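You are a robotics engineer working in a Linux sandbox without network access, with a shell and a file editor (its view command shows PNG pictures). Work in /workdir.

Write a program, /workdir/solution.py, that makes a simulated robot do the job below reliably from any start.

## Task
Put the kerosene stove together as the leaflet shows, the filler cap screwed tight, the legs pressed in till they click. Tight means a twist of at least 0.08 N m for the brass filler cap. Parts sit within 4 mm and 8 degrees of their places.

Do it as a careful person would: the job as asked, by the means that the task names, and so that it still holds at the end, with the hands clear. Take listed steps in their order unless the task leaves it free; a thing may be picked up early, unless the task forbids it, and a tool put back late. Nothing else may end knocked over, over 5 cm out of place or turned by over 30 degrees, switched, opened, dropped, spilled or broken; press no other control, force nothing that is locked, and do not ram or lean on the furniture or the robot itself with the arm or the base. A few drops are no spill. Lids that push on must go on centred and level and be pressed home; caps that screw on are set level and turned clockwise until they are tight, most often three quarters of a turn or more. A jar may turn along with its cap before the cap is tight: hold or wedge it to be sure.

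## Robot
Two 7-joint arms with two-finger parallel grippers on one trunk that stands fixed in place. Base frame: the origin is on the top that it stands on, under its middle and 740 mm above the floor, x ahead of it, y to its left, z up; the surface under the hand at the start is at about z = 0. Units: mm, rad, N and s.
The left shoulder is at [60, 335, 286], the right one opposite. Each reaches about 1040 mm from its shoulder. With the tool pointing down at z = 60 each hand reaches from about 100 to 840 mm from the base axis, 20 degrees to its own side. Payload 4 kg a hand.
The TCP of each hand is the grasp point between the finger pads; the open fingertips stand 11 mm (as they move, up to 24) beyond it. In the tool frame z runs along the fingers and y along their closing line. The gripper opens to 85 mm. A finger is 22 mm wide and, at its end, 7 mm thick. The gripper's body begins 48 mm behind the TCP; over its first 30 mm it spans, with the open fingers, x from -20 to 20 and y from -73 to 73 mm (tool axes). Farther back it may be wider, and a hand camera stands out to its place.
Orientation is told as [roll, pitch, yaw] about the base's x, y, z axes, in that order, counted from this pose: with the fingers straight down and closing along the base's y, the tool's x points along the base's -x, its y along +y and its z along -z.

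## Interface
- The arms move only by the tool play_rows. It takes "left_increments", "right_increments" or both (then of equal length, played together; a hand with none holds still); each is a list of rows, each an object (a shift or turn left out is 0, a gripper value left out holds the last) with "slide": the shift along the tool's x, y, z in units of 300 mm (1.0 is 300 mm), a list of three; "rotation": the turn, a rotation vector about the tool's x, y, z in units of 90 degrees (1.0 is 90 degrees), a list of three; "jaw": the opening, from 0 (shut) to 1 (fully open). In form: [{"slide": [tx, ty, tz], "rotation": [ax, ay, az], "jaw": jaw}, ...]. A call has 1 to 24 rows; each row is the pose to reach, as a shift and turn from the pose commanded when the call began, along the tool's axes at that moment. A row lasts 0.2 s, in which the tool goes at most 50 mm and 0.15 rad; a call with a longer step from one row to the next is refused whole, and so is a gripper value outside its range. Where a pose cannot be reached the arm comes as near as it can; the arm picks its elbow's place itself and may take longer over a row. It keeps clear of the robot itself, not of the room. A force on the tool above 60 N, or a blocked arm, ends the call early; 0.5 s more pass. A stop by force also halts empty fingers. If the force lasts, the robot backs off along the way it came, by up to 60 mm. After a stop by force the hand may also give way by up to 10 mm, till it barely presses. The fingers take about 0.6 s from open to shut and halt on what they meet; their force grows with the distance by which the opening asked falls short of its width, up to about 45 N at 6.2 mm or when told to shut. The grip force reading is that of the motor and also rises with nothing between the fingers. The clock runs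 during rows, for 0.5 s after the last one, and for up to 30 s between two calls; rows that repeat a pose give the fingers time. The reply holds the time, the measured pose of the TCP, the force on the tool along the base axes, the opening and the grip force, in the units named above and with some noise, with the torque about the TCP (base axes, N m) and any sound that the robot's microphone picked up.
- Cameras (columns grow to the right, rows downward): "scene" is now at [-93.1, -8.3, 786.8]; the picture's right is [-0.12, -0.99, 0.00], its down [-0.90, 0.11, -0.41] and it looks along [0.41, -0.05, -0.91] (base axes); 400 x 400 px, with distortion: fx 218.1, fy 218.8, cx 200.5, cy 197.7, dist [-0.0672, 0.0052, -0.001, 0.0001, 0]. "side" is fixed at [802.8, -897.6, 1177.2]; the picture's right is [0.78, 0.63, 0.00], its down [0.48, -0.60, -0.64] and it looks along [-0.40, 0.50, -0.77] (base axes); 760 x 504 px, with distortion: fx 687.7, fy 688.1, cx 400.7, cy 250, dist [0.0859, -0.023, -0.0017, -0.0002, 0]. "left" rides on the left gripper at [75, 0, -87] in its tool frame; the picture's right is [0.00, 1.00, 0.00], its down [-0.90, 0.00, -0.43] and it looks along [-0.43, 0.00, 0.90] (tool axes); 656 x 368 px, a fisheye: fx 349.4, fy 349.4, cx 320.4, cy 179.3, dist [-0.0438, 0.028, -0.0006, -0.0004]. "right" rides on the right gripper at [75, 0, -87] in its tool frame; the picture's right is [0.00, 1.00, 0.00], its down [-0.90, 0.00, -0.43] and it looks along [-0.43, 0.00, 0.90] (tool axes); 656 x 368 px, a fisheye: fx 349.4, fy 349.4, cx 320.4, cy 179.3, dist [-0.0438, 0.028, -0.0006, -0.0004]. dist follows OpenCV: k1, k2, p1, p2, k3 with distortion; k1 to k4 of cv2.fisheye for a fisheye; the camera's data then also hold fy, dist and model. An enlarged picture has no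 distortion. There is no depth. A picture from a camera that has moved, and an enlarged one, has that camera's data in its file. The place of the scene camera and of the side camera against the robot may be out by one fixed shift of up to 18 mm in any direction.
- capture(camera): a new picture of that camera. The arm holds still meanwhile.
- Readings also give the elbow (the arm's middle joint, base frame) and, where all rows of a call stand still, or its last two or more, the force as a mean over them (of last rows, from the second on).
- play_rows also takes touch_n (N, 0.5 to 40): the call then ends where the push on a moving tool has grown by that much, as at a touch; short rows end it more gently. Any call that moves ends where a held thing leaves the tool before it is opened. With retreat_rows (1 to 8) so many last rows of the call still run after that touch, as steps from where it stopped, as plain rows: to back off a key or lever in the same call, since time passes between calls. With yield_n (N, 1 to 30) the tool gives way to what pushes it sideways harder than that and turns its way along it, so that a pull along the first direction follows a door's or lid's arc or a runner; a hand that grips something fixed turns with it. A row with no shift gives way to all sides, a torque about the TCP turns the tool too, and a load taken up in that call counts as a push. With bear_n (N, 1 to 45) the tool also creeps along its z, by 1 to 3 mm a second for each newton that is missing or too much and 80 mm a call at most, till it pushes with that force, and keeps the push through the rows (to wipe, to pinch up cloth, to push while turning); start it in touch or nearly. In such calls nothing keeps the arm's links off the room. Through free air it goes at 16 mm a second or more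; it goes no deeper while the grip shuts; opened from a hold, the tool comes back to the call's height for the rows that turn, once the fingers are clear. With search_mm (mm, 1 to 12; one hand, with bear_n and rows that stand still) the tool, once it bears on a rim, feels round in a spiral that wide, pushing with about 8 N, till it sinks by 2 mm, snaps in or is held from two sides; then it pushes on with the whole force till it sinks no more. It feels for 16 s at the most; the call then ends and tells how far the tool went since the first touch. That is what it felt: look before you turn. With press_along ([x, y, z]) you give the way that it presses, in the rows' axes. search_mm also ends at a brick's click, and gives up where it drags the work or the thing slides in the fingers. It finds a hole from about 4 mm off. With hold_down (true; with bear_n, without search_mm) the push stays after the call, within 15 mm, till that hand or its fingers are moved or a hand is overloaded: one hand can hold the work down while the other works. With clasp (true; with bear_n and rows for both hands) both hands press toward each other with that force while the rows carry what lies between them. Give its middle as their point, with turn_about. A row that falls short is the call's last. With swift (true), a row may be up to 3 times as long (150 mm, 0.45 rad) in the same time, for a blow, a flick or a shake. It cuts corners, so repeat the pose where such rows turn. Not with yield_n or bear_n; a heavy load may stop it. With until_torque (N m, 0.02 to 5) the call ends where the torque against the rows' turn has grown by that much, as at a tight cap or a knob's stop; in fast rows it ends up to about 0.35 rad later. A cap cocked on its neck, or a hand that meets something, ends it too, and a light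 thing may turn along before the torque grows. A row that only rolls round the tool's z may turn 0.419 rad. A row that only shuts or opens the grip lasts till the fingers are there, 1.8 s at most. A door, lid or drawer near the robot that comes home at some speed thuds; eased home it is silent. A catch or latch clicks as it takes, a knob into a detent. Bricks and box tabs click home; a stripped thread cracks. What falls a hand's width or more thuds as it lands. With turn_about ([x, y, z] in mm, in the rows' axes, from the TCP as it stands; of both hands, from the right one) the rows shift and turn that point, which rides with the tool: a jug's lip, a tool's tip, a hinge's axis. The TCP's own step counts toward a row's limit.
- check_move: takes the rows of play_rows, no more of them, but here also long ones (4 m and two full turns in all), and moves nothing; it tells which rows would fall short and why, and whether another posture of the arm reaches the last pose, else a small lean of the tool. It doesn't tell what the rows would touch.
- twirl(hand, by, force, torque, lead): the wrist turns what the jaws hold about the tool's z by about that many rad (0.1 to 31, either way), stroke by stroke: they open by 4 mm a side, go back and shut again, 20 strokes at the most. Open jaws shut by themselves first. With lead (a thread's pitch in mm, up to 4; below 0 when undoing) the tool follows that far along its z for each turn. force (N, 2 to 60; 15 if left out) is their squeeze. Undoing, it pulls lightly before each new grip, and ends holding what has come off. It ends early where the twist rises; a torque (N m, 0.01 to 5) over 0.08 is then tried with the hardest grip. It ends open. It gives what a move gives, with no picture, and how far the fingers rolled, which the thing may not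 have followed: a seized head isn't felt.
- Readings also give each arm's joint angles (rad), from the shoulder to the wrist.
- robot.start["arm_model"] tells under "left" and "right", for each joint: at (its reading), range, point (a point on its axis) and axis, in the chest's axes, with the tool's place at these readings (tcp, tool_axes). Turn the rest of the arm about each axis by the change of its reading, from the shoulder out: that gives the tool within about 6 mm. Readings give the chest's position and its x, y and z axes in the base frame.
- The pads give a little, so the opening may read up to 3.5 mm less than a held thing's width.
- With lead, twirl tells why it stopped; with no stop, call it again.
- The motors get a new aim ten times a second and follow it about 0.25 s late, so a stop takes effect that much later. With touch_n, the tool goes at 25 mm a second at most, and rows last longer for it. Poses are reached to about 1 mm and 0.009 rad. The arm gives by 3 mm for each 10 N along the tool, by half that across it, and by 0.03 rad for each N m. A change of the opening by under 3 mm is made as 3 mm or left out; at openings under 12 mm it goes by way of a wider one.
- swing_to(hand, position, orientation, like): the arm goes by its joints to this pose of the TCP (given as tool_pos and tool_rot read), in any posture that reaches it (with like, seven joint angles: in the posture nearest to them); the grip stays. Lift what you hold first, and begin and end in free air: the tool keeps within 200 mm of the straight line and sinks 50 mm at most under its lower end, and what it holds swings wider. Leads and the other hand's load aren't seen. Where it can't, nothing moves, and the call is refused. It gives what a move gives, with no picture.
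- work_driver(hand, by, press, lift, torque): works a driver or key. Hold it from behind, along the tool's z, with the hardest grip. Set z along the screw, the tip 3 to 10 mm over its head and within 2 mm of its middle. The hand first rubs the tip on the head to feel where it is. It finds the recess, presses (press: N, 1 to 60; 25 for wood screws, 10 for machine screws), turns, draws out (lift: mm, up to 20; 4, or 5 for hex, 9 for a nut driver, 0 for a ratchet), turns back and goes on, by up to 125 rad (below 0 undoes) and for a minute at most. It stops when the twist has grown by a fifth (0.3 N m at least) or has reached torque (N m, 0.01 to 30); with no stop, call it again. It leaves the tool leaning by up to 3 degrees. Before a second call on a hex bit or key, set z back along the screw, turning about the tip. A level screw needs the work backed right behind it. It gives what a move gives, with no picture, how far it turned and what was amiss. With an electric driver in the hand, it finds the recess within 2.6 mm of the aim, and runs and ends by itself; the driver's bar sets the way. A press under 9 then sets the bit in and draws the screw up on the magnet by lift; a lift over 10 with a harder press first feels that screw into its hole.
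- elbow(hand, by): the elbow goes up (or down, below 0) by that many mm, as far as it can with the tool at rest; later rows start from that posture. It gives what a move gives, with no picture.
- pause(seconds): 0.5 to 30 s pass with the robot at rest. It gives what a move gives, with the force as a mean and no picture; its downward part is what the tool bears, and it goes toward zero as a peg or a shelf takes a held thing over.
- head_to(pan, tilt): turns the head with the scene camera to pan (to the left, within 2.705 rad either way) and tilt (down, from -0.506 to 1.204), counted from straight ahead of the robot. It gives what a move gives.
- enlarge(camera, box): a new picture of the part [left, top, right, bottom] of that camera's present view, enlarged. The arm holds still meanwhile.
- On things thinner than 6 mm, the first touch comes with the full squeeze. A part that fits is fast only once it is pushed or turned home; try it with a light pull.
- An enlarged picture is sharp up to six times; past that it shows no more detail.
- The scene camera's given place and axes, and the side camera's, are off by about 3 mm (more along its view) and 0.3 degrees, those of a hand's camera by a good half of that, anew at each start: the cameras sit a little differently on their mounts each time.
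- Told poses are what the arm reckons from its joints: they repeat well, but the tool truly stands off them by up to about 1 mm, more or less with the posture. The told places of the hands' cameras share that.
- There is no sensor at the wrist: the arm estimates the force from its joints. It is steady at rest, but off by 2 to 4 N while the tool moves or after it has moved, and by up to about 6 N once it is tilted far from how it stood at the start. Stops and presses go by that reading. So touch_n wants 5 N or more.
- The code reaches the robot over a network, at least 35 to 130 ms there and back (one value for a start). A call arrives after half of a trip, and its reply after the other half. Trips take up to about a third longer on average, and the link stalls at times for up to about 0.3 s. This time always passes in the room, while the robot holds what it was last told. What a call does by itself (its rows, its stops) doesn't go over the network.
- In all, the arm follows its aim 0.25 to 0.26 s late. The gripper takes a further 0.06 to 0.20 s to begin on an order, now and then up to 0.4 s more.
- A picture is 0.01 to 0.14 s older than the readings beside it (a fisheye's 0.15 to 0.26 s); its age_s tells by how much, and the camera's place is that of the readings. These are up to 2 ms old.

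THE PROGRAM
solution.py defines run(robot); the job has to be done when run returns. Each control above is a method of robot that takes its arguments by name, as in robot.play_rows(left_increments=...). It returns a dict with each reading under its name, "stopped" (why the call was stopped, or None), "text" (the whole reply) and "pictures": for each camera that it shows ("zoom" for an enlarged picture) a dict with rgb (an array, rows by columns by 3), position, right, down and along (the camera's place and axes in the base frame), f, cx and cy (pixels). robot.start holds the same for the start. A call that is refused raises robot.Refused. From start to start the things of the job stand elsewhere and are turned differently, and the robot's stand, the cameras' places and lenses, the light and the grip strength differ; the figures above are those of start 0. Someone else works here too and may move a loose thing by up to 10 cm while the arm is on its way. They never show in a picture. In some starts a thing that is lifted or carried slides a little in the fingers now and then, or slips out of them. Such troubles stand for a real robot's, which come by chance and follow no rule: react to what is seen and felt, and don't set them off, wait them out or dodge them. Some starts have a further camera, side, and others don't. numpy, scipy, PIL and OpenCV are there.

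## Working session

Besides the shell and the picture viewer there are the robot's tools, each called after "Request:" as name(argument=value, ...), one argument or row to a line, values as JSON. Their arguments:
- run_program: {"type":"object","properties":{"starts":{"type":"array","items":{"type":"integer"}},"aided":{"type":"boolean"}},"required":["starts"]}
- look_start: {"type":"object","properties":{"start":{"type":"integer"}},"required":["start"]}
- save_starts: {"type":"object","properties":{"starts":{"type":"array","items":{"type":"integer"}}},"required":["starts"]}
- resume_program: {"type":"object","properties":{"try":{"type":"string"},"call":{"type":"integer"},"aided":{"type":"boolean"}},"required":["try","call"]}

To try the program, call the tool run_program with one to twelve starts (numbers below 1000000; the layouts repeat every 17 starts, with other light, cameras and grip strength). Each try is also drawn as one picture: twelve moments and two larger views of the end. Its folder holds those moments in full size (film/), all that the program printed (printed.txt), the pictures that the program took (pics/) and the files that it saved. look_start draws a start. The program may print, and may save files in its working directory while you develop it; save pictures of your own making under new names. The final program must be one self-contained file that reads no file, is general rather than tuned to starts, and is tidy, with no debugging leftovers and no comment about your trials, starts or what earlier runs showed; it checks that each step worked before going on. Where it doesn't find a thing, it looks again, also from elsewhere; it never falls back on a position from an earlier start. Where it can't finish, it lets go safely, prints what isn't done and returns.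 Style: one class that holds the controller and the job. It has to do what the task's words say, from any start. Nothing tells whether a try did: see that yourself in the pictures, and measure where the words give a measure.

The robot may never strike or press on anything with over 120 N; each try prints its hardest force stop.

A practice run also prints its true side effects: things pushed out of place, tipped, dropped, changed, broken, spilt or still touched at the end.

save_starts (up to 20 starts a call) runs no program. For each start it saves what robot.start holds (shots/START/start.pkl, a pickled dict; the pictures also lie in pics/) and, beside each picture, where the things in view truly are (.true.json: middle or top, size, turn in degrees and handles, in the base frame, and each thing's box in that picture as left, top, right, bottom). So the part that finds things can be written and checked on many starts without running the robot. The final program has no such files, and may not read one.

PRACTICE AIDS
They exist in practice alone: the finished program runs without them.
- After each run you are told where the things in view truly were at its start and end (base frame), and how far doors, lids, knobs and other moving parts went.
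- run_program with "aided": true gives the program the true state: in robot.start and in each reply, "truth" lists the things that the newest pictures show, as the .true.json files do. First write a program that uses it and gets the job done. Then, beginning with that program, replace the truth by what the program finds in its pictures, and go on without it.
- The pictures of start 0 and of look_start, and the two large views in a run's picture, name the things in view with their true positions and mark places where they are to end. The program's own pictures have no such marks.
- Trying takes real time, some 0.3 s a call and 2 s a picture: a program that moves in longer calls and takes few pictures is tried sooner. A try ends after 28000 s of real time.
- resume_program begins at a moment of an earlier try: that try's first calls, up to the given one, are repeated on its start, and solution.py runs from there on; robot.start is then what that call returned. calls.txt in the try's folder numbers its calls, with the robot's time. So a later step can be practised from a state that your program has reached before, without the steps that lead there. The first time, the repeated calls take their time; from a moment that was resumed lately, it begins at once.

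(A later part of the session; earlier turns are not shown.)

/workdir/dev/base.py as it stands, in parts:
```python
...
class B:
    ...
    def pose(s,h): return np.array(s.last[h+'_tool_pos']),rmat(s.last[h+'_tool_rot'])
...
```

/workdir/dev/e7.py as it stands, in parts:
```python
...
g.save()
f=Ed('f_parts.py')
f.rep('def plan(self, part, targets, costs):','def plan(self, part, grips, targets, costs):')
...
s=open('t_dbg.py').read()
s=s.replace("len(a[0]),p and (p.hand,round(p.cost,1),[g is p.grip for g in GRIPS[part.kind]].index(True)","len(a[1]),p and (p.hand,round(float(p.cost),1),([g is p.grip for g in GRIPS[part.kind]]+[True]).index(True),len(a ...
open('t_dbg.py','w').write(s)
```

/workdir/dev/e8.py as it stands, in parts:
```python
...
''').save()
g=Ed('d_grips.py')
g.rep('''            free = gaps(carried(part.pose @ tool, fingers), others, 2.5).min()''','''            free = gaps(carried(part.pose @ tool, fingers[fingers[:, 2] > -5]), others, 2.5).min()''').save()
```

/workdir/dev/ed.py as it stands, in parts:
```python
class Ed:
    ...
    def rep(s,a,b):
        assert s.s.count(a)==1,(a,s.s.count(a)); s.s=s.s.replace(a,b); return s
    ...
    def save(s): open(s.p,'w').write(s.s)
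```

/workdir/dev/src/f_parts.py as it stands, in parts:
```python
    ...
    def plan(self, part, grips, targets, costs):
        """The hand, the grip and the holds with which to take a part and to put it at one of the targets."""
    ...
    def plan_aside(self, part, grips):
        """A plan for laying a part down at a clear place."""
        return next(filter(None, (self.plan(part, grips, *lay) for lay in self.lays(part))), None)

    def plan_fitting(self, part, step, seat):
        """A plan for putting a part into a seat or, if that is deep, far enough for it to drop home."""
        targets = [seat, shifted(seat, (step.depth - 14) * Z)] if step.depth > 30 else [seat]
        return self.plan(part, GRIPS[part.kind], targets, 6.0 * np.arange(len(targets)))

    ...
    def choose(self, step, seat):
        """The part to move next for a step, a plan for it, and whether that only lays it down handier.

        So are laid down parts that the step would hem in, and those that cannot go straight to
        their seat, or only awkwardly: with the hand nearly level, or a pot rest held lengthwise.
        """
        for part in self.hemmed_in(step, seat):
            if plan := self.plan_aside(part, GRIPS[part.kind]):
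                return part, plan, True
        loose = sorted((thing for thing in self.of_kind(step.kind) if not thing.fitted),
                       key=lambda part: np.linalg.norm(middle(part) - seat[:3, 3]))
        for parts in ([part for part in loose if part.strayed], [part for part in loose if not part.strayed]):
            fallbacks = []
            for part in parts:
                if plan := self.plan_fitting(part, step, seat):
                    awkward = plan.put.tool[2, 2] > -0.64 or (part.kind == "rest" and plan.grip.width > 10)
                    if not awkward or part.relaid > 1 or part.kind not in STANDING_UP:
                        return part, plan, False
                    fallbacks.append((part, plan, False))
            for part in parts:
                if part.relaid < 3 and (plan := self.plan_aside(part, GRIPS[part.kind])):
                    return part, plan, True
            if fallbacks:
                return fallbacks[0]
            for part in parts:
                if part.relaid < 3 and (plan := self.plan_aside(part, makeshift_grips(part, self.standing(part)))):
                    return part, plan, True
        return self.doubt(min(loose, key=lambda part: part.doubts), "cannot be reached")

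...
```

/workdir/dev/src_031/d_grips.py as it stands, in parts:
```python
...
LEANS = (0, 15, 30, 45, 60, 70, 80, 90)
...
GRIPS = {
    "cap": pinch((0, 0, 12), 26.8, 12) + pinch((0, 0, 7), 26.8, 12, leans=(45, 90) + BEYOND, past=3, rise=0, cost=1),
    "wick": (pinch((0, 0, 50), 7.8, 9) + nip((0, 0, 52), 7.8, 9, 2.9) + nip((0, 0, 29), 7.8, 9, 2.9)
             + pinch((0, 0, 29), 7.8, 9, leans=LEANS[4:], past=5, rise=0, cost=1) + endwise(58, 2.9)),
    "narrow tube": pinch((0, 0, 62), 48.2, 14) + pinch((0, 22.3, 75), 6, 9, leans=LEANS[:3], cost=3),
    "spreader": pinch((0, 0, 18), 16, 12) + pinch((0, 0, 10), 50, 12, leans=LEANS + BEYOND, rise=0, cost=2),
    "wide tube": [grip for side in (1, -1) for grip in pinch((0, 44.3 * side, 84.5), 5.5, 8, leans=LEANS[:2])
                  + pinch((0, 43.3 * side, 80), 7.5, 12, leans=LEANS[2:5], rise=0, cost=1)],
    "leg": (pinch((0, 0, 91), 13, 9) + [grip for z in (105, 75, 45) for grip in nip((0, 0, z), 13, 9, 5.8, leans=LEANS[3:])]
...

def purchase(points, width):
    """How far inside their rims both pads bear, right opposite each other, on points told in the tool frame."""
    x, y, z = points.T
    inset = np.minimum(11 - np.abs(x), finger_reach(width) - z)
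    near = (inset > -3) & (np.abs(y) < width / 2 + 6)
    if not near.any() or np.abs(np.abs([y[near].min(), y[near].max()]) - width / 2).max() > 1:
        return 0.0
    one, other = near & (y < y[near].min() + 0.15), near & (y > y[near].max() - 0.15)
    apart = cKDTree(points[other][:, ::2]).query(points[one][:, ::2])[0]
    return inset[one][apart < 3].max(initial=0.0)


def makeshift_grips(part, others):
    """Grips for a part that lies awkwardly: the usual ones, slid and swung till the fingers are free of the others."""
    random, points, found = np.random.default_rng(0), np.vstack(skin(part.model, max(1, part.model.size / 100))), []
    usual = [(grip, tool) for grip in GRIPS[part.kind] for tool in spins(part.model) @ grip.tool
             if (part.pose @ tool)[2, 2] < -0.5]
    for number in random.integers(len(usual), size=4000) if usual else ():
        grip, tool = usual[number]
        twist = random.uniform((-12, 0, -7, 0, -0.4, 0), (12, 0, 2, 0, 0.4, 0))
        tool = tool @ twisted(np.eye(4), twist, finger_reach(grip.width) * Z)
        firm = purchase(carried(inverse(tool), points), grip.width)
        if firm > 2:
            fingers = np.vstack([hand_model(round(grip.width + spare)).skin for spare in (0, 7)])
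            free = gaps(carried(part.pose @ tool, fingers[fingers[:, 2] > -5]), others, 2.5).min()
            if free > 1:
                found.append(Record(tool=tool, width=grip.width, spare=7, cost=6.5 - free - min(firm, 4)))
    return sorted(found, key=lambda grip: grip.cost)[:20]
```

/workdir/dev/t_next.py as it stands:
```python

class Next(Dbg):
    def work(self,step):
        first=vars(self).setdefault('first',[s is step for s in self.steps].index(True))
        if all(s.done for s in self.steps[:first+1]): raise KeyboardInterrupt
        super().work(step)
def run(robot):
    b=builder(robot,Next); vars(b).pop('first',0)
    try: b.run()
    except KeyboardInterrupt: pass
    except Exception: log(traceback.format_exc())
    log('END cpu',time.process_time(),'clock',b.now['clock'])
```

```bash
cd /workdir/dev; grep -v "^  view\|^search" /workdir/runs/032_start23/log.txt | cut -c1-200 | head -150
```

```text
FOUND [('leaflet', [550.0, -159.0, 0.0]), ('leg block', [121.0, -17.0, 0.0]), ('leg', [143.0, 23.0, 6.0]), ('leg', [121.0, -17.0, 6.0]), ('leg', [99.0, -56.0, 6.0]), ('tank', [254.0, 135.0, -0.0]), ('
CHECKPOINT 462 step 9 wide tube try 4 clock 889.9
  #463 893.1 swing l [428.4, 560.9, 370.1] [-0.004, 0.349, -3.138] F [0.8, -1.7, -0.7] w 10.8  [-0.757, 0.091, -0.038, 1.621, -0.241, 1.169, 0.782] 
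  #466 897.3 swing l [397.1, 564.1, 258.0] [0.0, 0.349, -3.138] F [2.4, -1.8, -0.7] w 10.8  [-0.808, 0.131, -0.014, 1.953, -0.332, 0.834, 0.986] 
PLAN wide tube [455.53 564.35  47.  ] 1 None 5.6s
PLAN wide tube [455.53 564.35  47.  ] 9 ('right', 9.7, 11, 18, 'tilts', 75, 15) 4.3s
  #469 914.0 swing l [-28.4, 663.7, 390.6] [0.002, 0.004, -2.354] F [1.4, -0.3, 0.9] w 10.8  [-1.667, 0.07, 0.185, 1.518, -0.016, 1.555, 1.066] 
  #470 915.2 play_ r [400.2, -335.7, 390.4] [0.004, 0.002, -3.136] F [-0.8, -0.4, 0.7] w 13.6   
  #471 918.3 swing r [587.7, -40.0, 292.4] [-0.084, 0.461, -2.693] F [-0.4, -0.1, -0.4] w 13.6  [0.517, 0.407, 0.084, 1.497, -0.166, 0.784, 0.112] 
  #472 921.3 swing r [543.6, 285.0, 209.9] [-0.124, 0.899, -2.417] F [0.4, 0.1, -0.7] w 13.6  [0.942, 0.756, 0.052, 1.466, -0.276, 0.014, 0.136] 
  #473 924.3 swing r [338.8, 464.0, 134.8] [-0.014, 1.309, -2.15] F [0.1, 0.2, -1.1] w 13.6  [1.36, 1.107, 0.012, 1.433, -0.497, -0.754, 0.269] 
  #474 925.3 play_ r [340.1, 463.7, 75.8] [-0.015, 1.313, -2.152] F [-0.3, 0.9, -0.8] w 13.6   
  fit wide tube [81] s=0.62 at [475.95 600.29  45.63] moved [-3.09 -1.24 -1.37] [-0.    0.    0.03]
  #477 928.0 play_ r [369.4, 512.9, 58.2] [-0.014, 1.309, -2.152] F [0.0, -0.1, -0.9] w 13.6   
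  fit wide tube [81, 82] s=0.61 at [476.26 600.43  45.41] moved [ 0.31  0.14 -0.22] [0.   0.   0.02]
  #480 931.9 play_ r [384.1, 537.2, 49.5] [-0.014, 1.309, -2.15] F [-0.7, 1.3, -2.1] w 13.6 {'touch_n': 9}  
  #481 933.1 play_ r [384.5, 537.3, 51.5] [-0.007, 1.311, -2.143] F [-0.8, 1.9, -0.4] w 5.6   
  #482 935.1 play_ r [384.1, 537.4, 90.5] [0.002, 1.309, -2.136] F [0.9, 1.1, -0.9] w 0.0 {'touch_n': 20}  stopped in row 5 (right hand): the held thing left the tool; the commanded pose is now the me
SAY the wide tube slipped out of the right hand
  #483 936.8 play_ r [384.0, 537.3, 90.2] [0.002, 1.309, -2.135] F [0.6, 0.8, -0.8] w 5.9   
  #484 939.7 play_ r [352.5, 488.3, 106.6] [0.0, 1.309, -2.136] F [-1.1, 0.7, -1.3] w 5.9 {'touch_n': 15}  
CHECKPOINT 484 step 9 wide tube try 5 clock 939.7
  #485 943.0 swing l [428.5, 560.0, 370.2] [0.001, 0.349, 3.14] F [1.3, 0.6, -0.9] w 10.8  [-0.742, 0.093, -0.019, 1.618, -0.246, 1.178, 0.791] 
  #488 946.5 play_ r [352.3, 488.3, 166.1] [0.002, 1.307, -2.134] F [0.3, 1.4, -1.4] w 5.9   
  #489 950.5 swing r [599.6, 136.3, 272.7] [-0.164, 0.693, -2.555] F [-0.3, 1.2, 0.7] w 5.9  [0.649, 0.574, -0.019, 1.428, -0.248, 0.452, 0.169] 
  #490 954.4 swing r [399.9, -335.9, 391.0] [-0.005, 0.0, -3.14] F [-1.5, 0.7, -0.2] w 5.9  [0.075, 0.058, 0.11, 1.531, -0.012, 1.553, 0.037] 
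  #491 957.1 swing l [409.2, 568.0, 258.0] [0.0, 0.347, -2.618] F [1.2, 0.2, 1.5] w 10.8  [-0.618, 0.105, 0.01, 1.981, -0.058, 0.71, 0.141] 
PLAN wide tube [459.36 597.    47.  ] 1 None 4.6s
PLAN wide tube [459.36 597.    47.  ] 9 ('right', 9.4, 2, 18, 'tilts', 75, 15) 4.1s
  #494 972.3 swing l [200.1, 698.4, 318.2] [-0.003, 0.175, -2.105] F [1.0, -0.5, -1.4] w 10.8  [-1.141, 0.086, 0.103, 1.749, -0.044, 1.136, 0.22] 
  #495 974.6 swing l [-28.1, 663.3, 391.0] [0.0, 0.0, -1.571] F [2.7, -0.4, 0.6] w 10.8  [-1.73, 0.068, 0.113, 1.518, -0.007, 1.553, 0.272] 
  #496 975.8 play_ r [400.4, -335.7, 390.8] [0.0, 0.001, -3.14] F [-1.6, 0.2, 0.3] w 13.9   
  #497 979.1 swing r [595.3, -288.1, 334.5] [0.618, 0.429, 3.106] F [-3.8, 1.6, 0.1] w 13.9  [0.543, 0.471, 0.112, 1.412, 0.716, 1.299, -0.834] 
  #498 982.4 swing r [686.7, 67.4, 274.6] [0.819, 1.082, -2.518] F [-2.6, 2.6, -0.9] w 13.9  [0.97, 0.883, 0.056, 1.292, 1.459, 1.056, -1.719] 
  #499 985.9 swing r [381.6, 464.5, 74.6] [0.005, 1.311, -2.386] F [-0.4, 1.9, -1.0] w 13.9  [1.381, 1.295, -0.037, 1.178, 2.236, 0.841, -2.585] 
  fit wide tube [85] s=0.32 at [486.82 625.49  46.68] moved [-4.81 -1.42 -0.32] [ 0.    0.   -0.02]
  #502 988.7 play_ r [420.3, 503.7, 57.9] [0.009, 1.311, -2.386] F [-0.6, 1.1, -1.0] w 13.9   
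  fit wide tube [85, 86] s=0.57 at [488.45 626.94  44.86] moved [ 1.63  1.45 -1.82] [-0.  -0.   0.1]
  #505 991.4 play_ r [422.3, 504.8, 57.6] [0.005, 1.311, -2.387] F [-0.3, 0.7, -1.3] w 13.9   
  #506 993.6 play_ r [444.2, 524.4, 48.9] [0.005, 1.311, -2.387] F [-1.6, 2.3, 0.2] w 13.9 {'touch_n': 9}  
  #507 994.8 play_ r [443.8, 525.2, 50.6] [-0.005, 1.311, -2.398] F [-1.1, 2.0, 1.1] w 5.3   
  #508 997.2 play_ r [443.0, 524.6, 93.8] [0.012, 1.307, -2.381] F [-0.7, 1.9, -2.2] w 5.3 {'touch_n': 20}  
  #509 998.4 play_ r [443.3, 524.7, 124.7] [0.003, 1.311, -2.389] F [-1.8, 1.7, -2.0] w 0.0   stopped in row 2 (right hand): the held thing left the tool; the commanded pose is now the measured one
SAY the wide tube slipped out of the right hand
  #510 999.6 play_ r [443.3, 524.6, 125.2] [0.005, 1.311, -2.388] F [-1.2, 1.7, -2.5] w 5.9   
  #511 1002.6 play_ r [443.3, 524.8, 184.6] [0.005, 1.309, -2.388] F [0.3, 2.2, -1.5] w 5.9 {'touch_n': 15}  
CHECKPOINT 511 step 9 wide tube try 6 clock 1002.6
  #512 1006.2 swing l [433.1, 593.2, 370.0] [-0.002, 0.347, -2.614] F [1.4, -0.4, 1.1] w 10.8  [-0.717, 0.098, -0.084, 1.613, -0.03, 1.086, 0.117] 
  #515 1013.1 swing r [715.6, -101.3, 344.5] [-0.67, 0.655, 1.742] F [-1.4, 2.9, 0.2] w 5.9  [0.644, 0.651, -0.026, 1.189, 0.963, 1.079, -2.211] 
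  #516 1016.7 swing r [400.0, -335.6, 390.9] [-0.002, -0.002, 0.789] F [-0.9, 1.3, 0.3] w 5.9  [0.028, 0.058, 0.052, 1.531, -0.003, 1.55, -2.328] 
  #517 1018.7 swing l [450.3, 502.5, 258.0] [-0.002, 0.345, -2.615] F [0.7, -1.2, -0.2] w 10.8  [-0.428, 0.119, -0.049, 1.965, 0.086, 0.717, -0.202] 
PLAN wide tube [499.81 531.88  47.  ] 1 None 5.1s
PLAN wide tube [499.81 531.88  47.  ] 9 ('right', 11.2, 6, 18, 'tilts', 61, 30) 4.3s
  #520 1034.7 swing l [272.9, 664.0, 317.9] [-0.021, 0.171, -2.077] F [1.2, -0.1, 2.2] w 10.8  [-0.915, 0.094, 0.072, 1.74, 0.031, 1.138, -0.091] 
  #521 1036.9 swing l [60.6, 675.3, 390.9] [0.0, -0.003, -1.571] F [0.8, -1.0, -0.6] w 10.8  [-1.499, 0.073, 0.08, 1.513, -0.007, 1.559, 0.01] 
  #522 1038.1 play_ r [400.3, -335.4, 390.7] [-0.002, -0.002, 0.789] F [-0.9, 1.4, 0.3] w 20.1   
  #523 1041.2 swing r [623.4, -114.7, 329.5] [-0.55, 0.49, 1.71] F [-1.3, 1.6, -0.6] w 20.1  [0.71, 0.49, 0.045, 1.384, 0.737, 1.087, -2.258] 
  #524 1044.2 swing r [398.5, 413.8, 215.8] [-0.489, 0.987, -3.08] F [0.1, 0.2, -1.1] w 20.1  [1.372, 0.922, 0.009, 1.234, 1.482, 0.628, -2.185] 
  #525 1045.7 play_ r [398.2, 413.7, 96.9] [-0.489, 0.987, -3.082] F [-0.4, 1.4, 0.1] w 20.1   
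  fit wide tube [89] s=0.67 at [534.96 552.06  45.76] moved [-3.86 -0.15 -1.24] [ 0.   -0.   -0.04]
  #528 1048.7 play_ r [439.2, 445.4, 65.2] [-0.489, 0.986, -3.082] F [0.6, 1.1, -1.3] w 20.1   
  fit wide tube [89, 90] s=0.71 at [535.23 552.36  45.41] moved [ 0.26  0.3  -0.35] [-0.   -0.    0.04]
  #531 1053.6 play_ r [471.8, 468.7, 42.4] [-0.489, 0.986, -3.082] F [-1.0, -0.3, -1.7] w 20.1 {'touch_n': 9}  
  #532 1055.0 play_ r [471.6, 468.6, 42.7] [-0.485, 0.986, -3.079] F [-0.7, -0.2, -1.6] w 4.7   
  #533 1057.4 play_ r [471.4, 468.5, 88.8] [-0.497, 0.991, -3.089] F [-0.9, 1.4, -2.1] w 4.7 {'touch_n': 20}  
  #534 1059.0 play_ r [471.5, 469.0, 119.4] [-0.497, 0.991, -3.088] F [-0.4, 1.9, -2.6] w 4.7   
REFUSED swing_to {'hand': 'right', 'position': [441.7567541074905, 274.3764839283511, 155.13589495464197], 'orientation': [0.004381999601968778, -0.5288227563139052, 0.26109606010487396], 'like': [1.1
  #534 1059.0 swing r [471.5, 469.0, 119.4] [-0.497, 0.991, -3.088] F [-0.4, 1.9, -2.6] w 4.7  [1.274, 1.229, -0.012, 0.871, 1.463, 0.567, -2.084] 
  #535 1060.9 play_ r [474.9, 459.5, 120.9] [-0.241, 1.033, -2.813] F [-0.7, 2.4, -1.6] w 4.7 {'touch_n': 14}  
  #536 1062.0 play_ r [479.3, 450.6, 126.9] [0.031, 1.035, -2.527] F [-0.5, 3.8, -2.1] w 4.7 {'touch_n': 14}  
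  #537 1063.0 play_ r [483.1, 439.2, 128.3] [0.288, 0.989, -2.241] F [0.0, 2.2, -2.4] w 4.7 {'touch_n': 14}  
  #538 1064.1 play_ r [485.0, 430.7, 131.0] [0.488, 0.911, -2.019] F [-0.3, 1.0, -2.6] w 4.7 {'touch_n': 14}  
  #539 1065.1 play_ r [487.5, 419.9, 133.8] [0.62, 0.805, -1.853] F [0.0, 2.3, -2.3] w 4.7 {'touch_n': 14}  
  #540 1066.1 play_ r [489.8, 410.0, 134.8] [0.726, 0.691, -1.7] F [-1.7, 3.1, -2.8] w 4.7 {'touch_n': 14}  
  #541 1067.3 play_ r [489.9, 401.5, 138.6] [0.786, 0.567, -1.6] F [-0.9, 2.5, -2.8] w 4.7 {'touch_n': 14}  
  #542 1068.3 play_ r [490.8, 390.7, 138.8] [0.822, 0.444, -1.504] F [-1.4, 2.9, -2.1] w 4.7 {'touch_n': 14}  
  #543 1069.3 play_ r [489.9, 380.9, 141.5] [0.847, 0.306, -1.409] F [-1.0, 2.4, -2.0] w 4.7 {'touch_n': 14}  
  #544 1070.4 play_ r [489.3, 370.6, 140.9] [0.839, 0.18, -1.318] F [-2.2, 1.1, -1.3] w 4.7 {'touch_n': 14}  
  #545 1071.5 play_ r [487.2, 361.5, 142.7] [0.833, 0.054, -1.232] F [-1.1, 1.8, -2.8] w 4.7 {'touch_n': 14}  
  #546 1072.7 play_ r [486.8, 352.4, 145.8] [0.8, -0.059, -1.14] F [-0.4, 1.5, -1.5] w 4.7 {'touch_n': 14}  
  #547 1073.7 play_ r [483.1, 343.1, 146.5] [0.759, -0.178, -1.031] F [-0.2, 1.5, -2.8] w 4.7 {'touch_n': 14}  
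  #548 1074.7 play_ r [480.7, 332.2, 146.6] [0.707, -0.288, -0.916] F [-1.2, 2.9, -2.1] w 4.7 {'touch_n': 14}  
  #549 1075.7 play_ r [475.5, 324.7, 147.7] [0.625, -0.372, -0.785] F [-1.3, 2.3, -1.3] w 4.7 {'touch_n': 14}  
  #550 1076.7 play_ r [472.1, 315.4, 149.4] [0.546, -0.447, -0.641] F [-1.5, 2.0, -1.3] w 4.7 {'touch_n': 14}  
  #551 1077.8 play_ r [466.9, 306.0, 149.9] [0.44, -0.505, -0.471] F [-0.4, 1.8, -1.7] w 4.7 {'touch_n': 14}  
  #552 1078.9 play_ r [460.9, 298.4, 150.5] [0.326, -0.544, -0.297] F [-0.9, 1.7, -2.6] w 4.7 {'touch_n': 14}  
  #553 1080.0 play_ r [455.6, 289.7, 153.5] [0.216, -0.557, -0.11] F [-0.1, 2.9, -2.1] w 4.7 {'touch_n': 14}  
  #554 1081.1 play_ r [448.7, 281.6, 152.3] [0.106, -0.55, 0.077] F [-0.9, 1.5, -1.5] w 4.7 {'touch_n': 14}  
  #555 1082.1 play_ r [442.6, 274.9, 156.1] [0.009, -0.529, 0.264] F [-1.7, 1.0, -1.7] w 4.7 {'touch_n': 14}  
  #556 1083.2 pause r [442.6, 275.1, 156.0] [0.01, -0.531, 0.262] F [-1.7, 1.0, -1.7] w 4.7   
  fit wide tube [91] s=0.72 at [460.94 235.25  59.62] moved [-1.68 -1.28 -1.06] [-0.73 -0.36 -0.  ]
  #558 1084.8 play_ r [442.9, 274.6, 145.9] [0.01, -0.531, 0.262] F [-2.4, 1.3, -0.3] w 4.7 {'touch_n': 14}  
  #559 1089.6 play_ r [443.2, 275.1, 96.6] [0.01, -0.529, 0.262] F [-1.3, 1.4, 1.4] w 4.7 {'touch_n': 7}  
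  #560 1091.0 play_ r [442.9, 274.3, 95.2] [0.002, -0.532, 0.265] F [-1.2, 1.2, 0.3] w 20.1   
  #561 1093.1 play_ r [443.0, 274.7, 126.9] [0.002, -0.532, 0.265] F [-1.8, 2.6, -0.4] w 20.1   
CHECKPOINT 561 step 9 wide tube try 7 clock 1093.1
PLAN wide tube [461.55 235.24  44.  ] 1 ('right', 4.6, 10, 18, 'tilts', 0, 0) 4.6s
  #562 1099.0 play_ r [443.0, 274.7, 127.1] [0.002, -0.532, 0.265] F [-2.0, 2.5, -0.5] w 13.9   
  #563 1100.0 play_ r [442.7, 273.4, 157.6] [0.002, -0.532, 0.265] F [-1.8, 1.8, -1.4] w 13.9   
  #564 1104.0 swing r [439.2, 197.1, 181.9] [0.0, 0.0, -0.525] F [-1.1, 0.4, -0.2] w 13.9  [0.932, 0.934, -0.037, 0.778, 0.03, 1.429, 1.66] 
  fit wide tube [92] s=0.62 at [462.31 235.52  -0.17] moved [ 0.76  0.28 -0.17] [0. 0. 0.]
  #567 1106.9 play_ r [441.2, 196.7, 121.3] [0.0, 0.0, -0.523] F [-1.5, -0.1, -0.4] w 13.9   
  fit wide tube [92, 93] s=0.58 at [462.18 235.62  -0.08] moved [-0.13  0.1   0.08] [0. 0. 0.]
  #570 1109.7 play_ r [439.2, 197.2, 120.4] [0.0, 0.0, -0.523] F [-1.1, -0.3, -0.3] w 13.9   
  #571 1110.5 play_ r [440.4, 197.5, 120.5] [0.0, 0.0, -0.523] F [-1.2, -0.2, -0.4] w 13.9   
  #572 1112.2 play_ r [440.2, 197.3, 102.2] [0.0, 0.0, -0.523] F [-1.1, 0.6, 1.1] w 13.9 {'touch_n': 9}  
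  #573 1113.4 play_ r [440.5, 197.2, 102.5] [0.0, 0.0, -0.523] F [-0.6, 0.7, 0.8] w 4.3   
  #574 1115.8 play_ r [440.6, 196.9, 147.4] [-0.002, 0.0, -0.523] F [-0.7, 0.8, -0.6] w 4.3 {'touch_n': 20}  
  #575 1118.1 play_ r [440.1, 197.2, 267.2] [-0.003, 0.0, -0.524] F [-1.3, 1.2, -0.4] w 4.3   
  #576 1126.6 swing r [265.8, 8.1, 375.6] [0.002, -0.002, 3.14] F [-0.7, 1.0, -0.7] w 4.3  [1.004, 0.197, -0.023, 1.415, 0.005, 1.531, -1.026] 
  #577 1136.1 swing r [254.0, 91.0, 267.9] [0.0, -0.002, -0.007] F [-1.3, -0.1, -0.2] w 4.3  [1.122, 0.4, -0.021, 1.482, 0.01, 1.26, 1.99] 
  #578 1139.4 play_ r [253.8, 90.4, 203.7] [0.0, -0.002, -0.007] F [-0.8, 0.0, -0.9] w 4.3 {'touch_n': 14}  
  #579 1140.5 pause r [253.8, 90.5, 204.0] [0.0, -0.002, -0.007] F [-0.8, 0.0, -1.0] w 4.3   
  fit wide tube [94] s=0.79 at [253.58 135.3  101.13] moved [-0.32  0.5  -0.28] [-0.6  -0.09 -0.  ]
  fit tank [94] s=0.69 at [253.79 135.76   0.21] moved [-0.07  0.32  0.39] [ 0.   -0.    0.17]
  #581 1142.1 play_ r [254.0, 89.4, 204.2] [0.012, 0.002, 0.009] F [-1.5, 0.6, -0.9] w 4.3 {'touch_n': 14}  
  #582 1143.3 play_ r [256.0, 89.8, 191.9] [0.011, 0.002, 0.009] F [-1.1, 0.0, 0.1] w 4.3 {'touch_n': 14}  
  #583 1144.1 play_ r [254.3, 90.7, 191.9] [0.011, 0.002, 0.009] F [-1.1, -0.4, -0.4] w 4.3 {'touch_n': 14}  
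  #584 1144.8 play_ r [254.7, 89.7, 192.3] [0.011, 0.002, 0.009] F [-1.4, 0.1, -0.3] w 4.3 {'touch_n': 14}  
  #585 1148.1 play_ r [255.0, 89.4, 181.6] [0.012, 0.0, 0.009] F [-0.8, 0.4, 1.3] w 4.3 {'touch_n': 7}  
  #586 1149.3 play_ r [255.2, 89.3, 180.7] [0.011, 0.0, 0.009] F [-1.0, 0.6, 1.2] w 13.9   
  #587 1150.5 play_ r [255.7, 89.7, 210.6] [0.012, 0.0, 0.009] F [-2.3, 1.8, 0.0] w 13.9   
RELEASED wide tube [253.85 135.42  79.28] [ 0.08 -0.1   0.48]
  fit None [95] s=0.61 at [253.71 135.86  88.49] moved [0.02 0.22 0.17] [ 0.    0.   -0.01]
  fit wide tube [95] s=0.73 at [254.14 135.31  78.62] moved [ 0.45 -0.33 -0.21] [ 0.07 -0.1  -0.  ]
TRUTH [('wide flame tube', [255.0, 133.0, 123.0], 9.0, 180)] mine [254.01 135.19 122.82]
END cpu 56.01013624 clock 1151.5
```

```bash
cd /workdir/dev; cat > y1.py <<'EOF'
from ed import Ed
e=Ed('d_grips.py')
e.rep('leans=LEANS[2:5], rise=0, cost=1)]','leans=LEANS[2:4], rise=0, cost=1)]')
e.rep('''def purchase(points, width):''','''def usual_grips(part):
    """The grips for a part.  Those on the very brink of the wide tube serve only while it is upright."""
    tipped = part.kind == "wide tube" and part.pose[2, 2] < 0.7
    return [grip for grip in GRIPS[part.kind] if grip.cost > 0 or not tipped]


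def purchase(points, width):''')
e.rep('for grip in GRIPS[part.kind] for tool in spins','for grip in usual_grips(part) for tool in spins')
e.save()
e=Ed('f_parts.py')
e.s=e.s.replace('self.plan_aside(part, GRIPS[part.kind])','self.plan_aside(part, usual_grips(part))').replace('self.plan(part, GRIPS[part.kind], targets','self.plan(part, usual_grips(part), targets')
e.save()
EOF
python3 y1.py; grep -n "GRIPS\[" src/*.py | cut -c1-140; ./state.sh 031_start30 388; ./build.sh t_dbg.py t_state.py t_next.py; sed -n '387,390p' /workdir/runs/031_start30/calls.txt | cut -c1-120
```

```text
src/d_grips.py:59:for slim_grip in GRIPS["wick"] + GRIPS["leg"]:  # the camera cannot tell how far a part has slid that it sees end on
src/d_grips.py:69:    return [grip for grip in GRIPS[part.kind] if grip.cost > 0 or not tipped]
src/f_parts.py:119:                   for grip in GRIPS[part.kind] if grip.cost == 0 and grip.tool[2, 2] < -0.85 for hand in HANDS)
387 741.0 s play_rows
388 744.0 s play_rows
389 746.7 s swing_to
390 747.8 s pause
```

Request:
resume_program(
  try="031_start30",
  call=388,
  aided=true,
)

```text
start 30: the program ran to its end; ended at 868 s after 67 calls; force stops 0; side effects: none; picture: runs/033_start30/film.png
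truly, at the start (base frame, mm): stiff wick middle [133.0, 267.0, 33.0], turned -64.0 degrees; stiff wick middle [169.0, 285.0, 33.0], turned -64.0 degrees; stiff wick middle [151.0, 231.0, 33.0], turned -64.0 degrees; stiff wick middle [187.0, 249.0, 33.0], turned -64.0 degrees; stiff wick middle [168.0, 195.0, 33.0], turned -64.0 degrees; stiff wick middle [204.0, 213.0, 33.0], turned -64.0 degrees; narrow flame tube middle [499.0, 313.0, 40.0], turned -49.0 degrees; brass flame spreader middle [522.0, 219.0, 13.0], turned -72.0 degrees; wide flame tube middle [338.0, 381.0, 44.0], turned 57.0 degrees; stove top ring middle [412.0, -171.0, 8.0], turned -90.0 degrees; iron pot rest middle [115.0, -169.0, 15.0], turned 91.0 degrees; iron pot rest middle [406.0, -421.0, 15.0], turned 88.0 degrees; iron pot rest middle [152.0, -238.0, 15.0], turned 169.0 degrees; brass filler cap middle [240.0, 301.0, 9.0], turned -55.0 degrees; stove leg middle [185.0, -42.0, 74.0], turned -91.0 degrees; stove leg middle [184.0, -87.0, 74.0], turned -91.0 degrees
truly, at the end (base frame, mm): stiff wick middle [354.0, 47.0, 79.0], turned -60.0 degrees; stiff wick middle [324.0, 30.0, 79.0], turned 14.0 degrees; stiff wick middle [296.0, 47.0, 79.0], turned -91.0 degrees; stiff wick middle [296.0, 82.0, 79.0], turned -75.0 degrees; stiff wick middle [326.0, 98.0, 79.0], turned -90.0 degrees; stiff wick middle [355.0, 81.0, 79.0], turned -91.0 degrees; narrow flame tube middle [326.0, 64.0, 119.0], turned -93.0 degrees; brass flame spreader middle [326.0, 64.0, 165.0], turned -103.0 degrees; wide flame tube middle [326.0, 63.0, 123.0], turned -94.0 degrees; stove top ring middle [412.0, -171.0, 8.0], turned -90.0 degrees; iron pot rest middle [115.0, -169.0, 15.0], turned 91.0 degrees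; iron pot rest middle [406.0, -421.0, 15.0], turned 88.0 degrees; iron pot rest middle [152.0, -238.0, 15.0], turned 169.0 degrees; brass filler cap middle [239.0, 65.0, 59.0], turned -114.0 degrees; stove leg middle [185.0, -42.0, 74.0], turned -91.0 degrees; stove leg middle [184.0, -87.0, 74.0], turned -91.0 degrees
```

```bash
cd /workdir/dev; grep -v "^  view\|^search" /workdir/runs/033_start30/log.txt | cut -c1-180 | head -50
```

```text
FOUND [('leaflet', [606.0, -233.0, 0.0]), ('leg block', [185.0, -87.0, 0.0]), ('leg', [184.0, -132.0, 6.0]), ('leg', [185.0, -87.0, 6.0]), ('leg', [187.0, -42.0, 6.0]), ('tank', [3
CHECKPOINT 388 step 9 wide tube try 4 clock 744.0
  #389 746.8 swing l [553.1, 430.2, 369.7] [0.0, 0.346, 2.089] F [1.9, 1.8, 0.0] w 10.9  [-0.401, 0.407, 0.019, 1.201, -0.353, 1.503, 1.489] 
  #392 752.2 swing l [495.6, 449.1, 257.8] [0.002, 0.347, 2.616] F [1.8, -1.0, -1.0] w 10.9  [-0.463, 0.255, 0.005, 1.792, -0.367, 0.934, 1.19] 
PLAN wide tube [545.06 420.21  47.  ] 1 None 2.9s
PLAN wide tube [545.06 420.21  47.  ] 9 ('right', 11.4, 6, 8, 'tilts', 45, 45) 2.5s
  #395 764.6 swing l [147.6, 663.8, 391.0] [-0.002, 0.002, 3.142] F [3.3, 0.3, -2.0] w 10.9  [-1.237, 0.07, 0.093, 1.518, -0.009, 1.553, 1.328] 
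  #396 765.7 play_ r [388.5, -423.2, 391.3] [0.003, -0.002, 2.354] F [1.0, -1.3, 0.2] w 19.5   
  #397 768.7 swing r [615.3, -142.4, 294.8] [0.185, 0.396, 2.771] F [-1.2, -1.3, 1.6] w 19.5  [0.555, 0.597, 0.023, 1.159, 0.426, 1.311, -1.038] 
  #398 771.7 swing r [426.0, 359.5, 136.8] [-0.002, 0.784, -3.0] F [1.6, -1.7, -1.7] w 19.5  [1.349, 1.127, 0.01, 0.798, 0.841, 1.061, -1.576] 
  fit wide tube [72] s=0.77 at [587.28 426.34  46.32] moved [-1.32 -0.25 -0.68] [-0.   -0.    0.12]
  #401 774.4 play_ r [464.9, 364.9, 95.7] [0.0, 0.782, -3.0] F [0.1, -1.7, -0.3] w 19.5   
  fit wide tube [72, 73] s=0.76 at [587.32 426.48  46.2 ] moved [ 0.04  0.14 -0.11] [-0.    0.    0.02]
  #404 779.9 play_ r [502.5, 369.6, 58.4] [-0.002, 0.784, -3.002] F [1.4, -3.4, -1.2] w 19.5 {'touch_n': 9}  
  #405 781.3 play_ r [502.3, 369.6, 58.5] [0.0, 0.784, -3.0] F [1.7, -3.4, -1.7] w 5.3   
  #406 783.8 play_ r [501.9, 369.1, 103.7] [0.0, 0.781, -2.998] F [1.1, -2.2, -3.8] w 5.3 {'touch_n': 20}  
  #407 785.6 play_ r [501.8, 369.7, 132.1] [-0.002, 0.785, -2.998] F [1.2, -2.0, -1.9] w 5.3   
REFUSED swing_to {'hand': 'right', 'position': [456.98388730269073, 293.96929523304067, 152.45558091021786], 'orientation': [0.008657523032019814, -0.7867775884568343, -0.006130308
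  #407 785.6 swing r [501.8, 369.7, 132.1] [-0.002, 0.785, -2.998] F [1.2, -2.0, -1.9] w 5.3  [1.244, 1.244, 0.002, 0.55, 0.794, 1.082, -1.393] 
  #408 787.5 play_ r [499.7, 364.5, 136.7] [0.208, 0.756, -2.719] F [2.2, -1.3, -1.8] w 5.3 {'touch_n': 14}  
  #409 788.7 play_ r [496.1, 360.7, 135.0] [0.38, 0.698, -2.462] F [1.4, -2.8, -2.0] w 5.3 {'touch_n': 14}  
  #410 789.7 play_ r [492.9, 356.0, 136.2] [0.529, 0.606, -2.229] F [1.0, -1.6, -3.3] w 5.0 {'touch_n': 14}  
  #411 790.8 play_ r [490.4, 351.1, 138.6] [0.63, 0.489, -2.041] F [0.4, -3.3, -1.6] w 5.0 {'touch_n': 14}  
  #412 792.0 play_ r [487.2, 346.0, 137.8] [0.707, 0.356, -1.867] F [0.5, -1.9, -1.6] w 5.0 {'touch_n': 14}  
  #413 793.2 play_ r [484.7, 342.8, 141.1] [0.752, 0.22, -1.717] F [2.4, -1.7, -2.8] w 5.0 {'touch_n': 14}  
  #414 794.4 play_ r [480.7, 336.7, 141.5] [0.784, 0.075, -1.569] F [1.0, -0.2, -2.0] w 5.0 {'touch_n': 14}  
  #415 796.2 play_ r [478.4, 332.6, 141.5] [0.777, -0.071, -1.438] F [0.9, -2.2, -1.9] w 5.0 {'touch_n': 14}  
  #416 797.3 play_ r [475.2, 327.1, 145.5] [0.749, -0.211, -1.284] F [1.7, -2.6, -2.3] w 5.0 {'touch_n': 14}  
  #417 798.3 play_ r [471.7, 321.5, 144.5] [0.708, -0.363, -1.14] F [2.8, -1.2, -2.5] w 5.0 {'touch_n': 14}  
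  #418 799.4 play_ r [469.6, 316.5, 147.5] [0.644, -0.49, -0.972] F [1.1, -2.4, -3.9] w 5.0 {'touch_n': 14}  
  #419 800.4 play_ r [466.9, 311.2, 148.7] [0.531, -0.602, -0.77] F [2.4, -3.1, -2.3] w 5.0 {'touch_n': 14}  
  #420 801.5 play_ r [462.3, 305.3, 148.7] [0.395, -0.703, -0.553] F [1.8, -1.1, -3.8] w 5.0 {'touch_n': 14}  
  #421 802.5 play_ r [460.4, 299.7, 151.1] [0.209, -0.761, -0.286] F [0.6, -2.7, -2.2] w 5.0 {'touch_n': 14}  
  #422 803.6 play_ r [456.1, 294.6, 153.4] [0.005, -0.785, 0.002] F [1.6, -1.3, -2.4] w 5.0 {'touch_n': 14}  
  #423 804.7 pause r [456.3, 294.3, 152.6] [0.005, -0.785, 0.0] F [1.2, -1.2, -2.0] w 5.0   
  fit wide tube [74] s=0.19 at [468.34 250.16  61.42] moved [-0.24 -1.21  1.19] [-0.01  0.16  0.  ]
  fit wide tube [74] s=0.38 at [474.19 248.93  58.79] moved [ 5.61 -2.44  1.56] [-1.67 -4.45 -0.01]
  fit wide tube [74] s=0.40 at [473.77 248.69  58.7 ] moved [-15.27  -2.74  -0.99] [-1.82 10.03  0.  ]
  fit wide tube [74] s=0.20 at [467.15 248.74  56.3 ] moved [19.   -2.55 -3.61] [ -1.41 -13.33  -0.04]
  fit wide tube [74] s=0.14 at [501.12 250.61  60.93] moved [-7.14 -0.86 -6.21] [-0.    6.11  0.01]
  fit wide tube [74] s=0.18 at [436.32 247.57  67.36] moved [ 7.3  -3.63 -0.19] [-2.89 -5.93 -0.02]
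  fit wide tube [74] s=0.38 at [474.9  247.59  58.58] moved [ 6.32 -3.78  9.35] [-1.87 -4.42 -0.01]
  fit wide tube [74] s=0.13 at [494.81 249.63  54.1 ] moved [ 3.78 -1.81  2.15] [-1.1  -3.15 -0.02]
  fit wide tube [74] s=0.25 at [467.87 248.3   55.64] moved [21.69 -2.98  3.49] [ -1.69 -13.8    0.  ]
  fit wide tube [74] s=0.12 at [515.74 250.94  60.59] moved [ 3.64 -0.55  0.47] [-0.28 -2.05 -0.  ]
  fit wide tube [74] s=0.26 at [430.08 253.05  55.18] moved [ 4.9   1.87 -5.35] [ 2.9  -2.36 -0.02]
  fit wide tube [74] s=0.21 at [464.55 249.68  39.3 ] moved [-4.03 -1.69 -1.93] [-0.2   1.94  0.  ]
  fit wide tube [74] s=0.13 at [495.66 249.34  53.08] moved [ 2.66 -2.1   8.88] [-1.61 -2.13 -0.02]
  fit wide tube [74] s=0.27 at [447.98 249.32  48.14] moved [ 3.79 -1.96  3.73] [-0.6  -1.94 -0.01]
  fit wide tube [74] s=0.15 at [507.06 249.9   53.55] moved [-8.87 -1.6   0.44] [-1.28  5.65  0.02]
```

```bash
cd /workdir/dev; cat src/b_vision.py
```

```text
# ---------------------------------------------------------------- pictures

def project(view, points):
    """The pixels at which a view shows points of the base frame."""
    x, y, z = np.moveaxis((points - view.pose[:3, 3]) @ view.pose[:3, :3], -1, 0)
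    if view.fisheye is None:
        scale = 1 / np.maximum(z, 1.0)
    else:
        radius = np.hypot(x, y) + 1e-9
        angle = np.arctan2(radius, z)
        scale = angle * np.polyval([*view.fisheye[::-1], 1], np.minimum(angle, 1.3) ** 2) / radius
    return np.stack([view.f * scale * x + view.centre[0], view.f * scale * y + view.centre[1]], -1)


def within(view, pixels, margin=3):
    return ((pixels >= margin) & (pixels < np.array(view.rgb.shape[1::-1]) - 1 - margin)).all(-1)


def lookup(image, pixels, layer=Ellipsis):
    column = np.clip(pixels[..., 0] + 0.5, 0, image.shape[-1] - 1).astype(int)
    row = np.clip(pixels[..., 1] + 0.5, 0, image.shape[-2] - 1).astype(int)
    return image[layer, row, column]


def pixel_size(view, point):
    return np.linalg.norm(point - view.pose[:3, 3]) / view.f


def tones(view):
    """The picture with its shadows lifted, so that edges count alike in light and shade."""
    if "tones" not in view.cache:
        lifted = np.sqrt(view.rgb.astype(np.float32) + 6)
        view.cache["tones"] = lifted * (11 / np.median(lifted))
    return view.cache["tones"]


def edge_layers(view, shrink):
    """For eight directions, how clearly an edge runs across them at each pixel of the shrunk picture."""
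    if shrink not in view.cache:
        image = cv2.GaussianBlur(tones(view), (0, 0), 0.7 * shrink)[::shrink, ::shrink]
        dx, dy = (cv2.Sobel(image, cv2.CV_32F, *order) / 8 for order in ((1, 0), (0, 1)))
        angles = np.arange(8, dtype=np.float32) * np.pi / 8
        slopes = np.stack([np.linalg.norm(dx * np.cos(a) + dy * np.sin(a), axis=2) for a in angles])
        clear = np.maximum(slopes - np.roll(slopes, 4, 0) - np.median(slopes), 0)
        view.cache[shrink] = clear / (clear + 0.35)
    return view.cache[shrink]


def visible_outline(view, thing, others, pixels_apart):
    """The points and directions, in the thing's frame, of those of its edges that a view shows.

    Where the thing names a favoured direction, edges that run otherwise are thinned out.
    """
    eye, favoured = view.pose[:3, 3], getattr(thing, "favoured", None)
    spacing = pixels_apart * pixel_size(view, middle(thing)) * (1.0 if favoured is None else 0.7)
    points, directions = outline(thing.model, carried(inverse(thing.pose), eye), spacing)
    placed = carried(thing.pose, points)
    shown = within(view, project(view, placed))
    if favoured is not None:
        shown &= (np.abs(directions @ favoured) > 0.5) | (np.arange(len(points)) % 4 == 0)
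    shown[shown] = ~hidden(placed[shown], eye, [thing, *view.robot, *others])
    return points[shown], directions[shown]


def edge_normals(view, points, directions):
    pixels = project(view, points)
    along = project(view, points + 0.1 * directions) - pixels
    along /= np.linalg.norm(along, axis=-1, keepdims=True) + 1e-12
    return pixels, along[..., ::-1] * (1, -1)


def match_edges(view, thing, others, window):
    """Pair the thing's edges with the picture's.

    Gives the model's points, each one's miss in pixels, how that changes as the point moves,
    and how far the pairing can be trusted.
    """
    points, directions = visible_outline(view, thing, others, 5)
    points, directions = carried(thing.pose, points), directions @ thing.pose[:3, :3].T
    pixels, normals = edge_normals(view, points, directions)
    if "slopes" not in view.cache:
        image = cv2.GaussianBlur(tones(view), (0, 0), 0.9)
        slopes = np.stack([cv2.Sobel(image, cv2.CV_32F, *order) / 8 for order in ((1, 0), (0, 1))])
        view.cache["slopes"] = np.moveaxis(slopes, -1, 1), np.median(np.linalg.norm(slopes, axis=-1))
    slopes, grain = view.cache["slopes"]
    steps = np.arange(-window - 0.5, window + 0.6, 0.25)
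    probes = (pixels[:, None] + steps[:, None] * normals[:, None]).T[::-1]
    dx, dy = (np.stack([map_coordinates(c, probes, order=1, mode="nearest") for c in slope]) for slope in slopes)
    across = np.linalg.norm(dx * normals[:, 0] + dy * normals[:, 1], axis=0)
    along = np.linalg.norm(dy * normals[:, 0] - dx * normals[:, 1], axis=0)
    clear = np.maximum(across - 1.5 * along - grain, 0)
    clear = clear / (clear + 0.15)
    clear[1:-1] *= (across[1:-1] >= across[:-2]) & (across[1:-1] >= across[2:])
    clear[[0, -1]] = 0
    best = (clear * np.exp(-0.5 * (steps[:, None] / window) ** 2)).argmax(0)
    change = np.stack([((project(view, points + 0.1 * axis) - pixels) * normals).sum(1) for axis in (X, Y, Z)], 1)
    return points, steps[best], change / 0.1, clear[best, np.arange(len(best))]


def solve_robustly(slopes, misses, trust, offset, softness):
    """The step, in units of each parameter's spread, that best takes up the misses."""
    step = np.zeros(slopes.shape[1])
    for _ in range(6):
        weight = 0.3 * trust / (1 + ((misses - slopes @ step) / softness) ** 2)
        normal = slopes.T @ (weight[:, None] * slopes) + np.eye(len(step))
        step = np.linalg.solve(normal, slopes.T @ (weight * misses) - offset)
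    return step


def align(views, thing, others, freedom):
    """Move the thing, within the freedom's twists, to where its edges roughly meet those of the views."""
    random = np.random.default_rng(0)
    pivot, start = carried(thing.pose, thing.model.centre), thing.pose
    reach = np.max(np.linalg.norm(freedom[:, :3], axis=1) + np.linalg.norm(freedom[:, 3:], axis=1) * thing.model.size / 2)
    edges = [visible_outline(view, thing, others, 8) for view in views]
    best, spread = np.zeros((1, len(freedom))), 1.0
    while True:
        tries = best[random.integers(len(best), size=150 * len(freedom))]
        tries = np.vstack([best, tries + spread * random.uniform(-1, 1, tries.shape)])
        poses = twisted(start, tries @ freedom, pivot)
        score, finest = -0.01 * (tries ** 2).sum(1), True
        for view, (points, directions) in zip(views, edges):
            if len(points) < 8:
                continue
            sizes = np.array([spread * reach / 6, thing.model.size / 30]) / pixel_size(view, pivot)
            shrink = int(2 ** np.floor(np.log2(np.clip(sizes.min(), 1, 8))))
            finest &= sizes[0] < 0.4
            keep = random.permutation(len(points))[:250]
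            pixels, normals = edge_normals(view, carried(poses, points[keep]),
                                           directions[keep] @ np.swapaxes(poses[:, :3, :3], 1, 2))
            layer = np.round(np.arctan2(normals[..., 1], normals[..., 0]) * 8 / np.pi).astype(int) % 8
            found = lookup(edge_layers(view, shrink), pixels / shrink, layer) * within(view, pixels)
            score += found.mean(1) / len(views)
        order = np.argsort(-score)
        best, spread = tries[order[:8]], spread / 2
        if finest:
            thing.pose = poses[order[0]]
            return


def refine(views, thing, others, freedom):
    """Settle the thing on the edges near its own.  Gives the share of its edges that the views bear out."""
    pivot, offset = carried(thing.pose, thing.model.centre), np.zeros(len(freedom))
    for window in (3.0, 2.0, 1.5):
        points, misses, change, trust = map(np.concatenate, zip(*(match_edges(v, thing, others, window) for v in views)))
        if len(points) < 12:
            return 0.0
        slopes = np.hstack([change, np.cross(points - pivot, change)]) @ freedom.T
        step = solve_robustly(slopes, misses, trust, offset, window / 3)
        thing.pose, offset = twisted(thing.pose, step @ freedom, pivot), offset + step
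    return float(np.mean(trust * np.exp(-0.5 * (misses - slopes @ step) ** 2)))


def evidence(views, thing, others):
    """How much speaks for a fitted thing: each edge that the views bear out counts for it, each other against it."""
    return (thing.support - 0.4) * sum(len(visible_outline(view, thing, others, 5)[0]) for view in views)


def fit(views, thing, others, freedom):
    align(views, thing, others, freedom)
    return refine(views, thing, others, freedom)


def freedom_of(shifts=(), turns=()):
    """Twists for a fit: each shift and each turn is a vector as long as it may be large."""
    return np.array([[*v, 0, 0, 0] for v in shifts] + [[0, 0, 0, *v] for v in turns], float)
```

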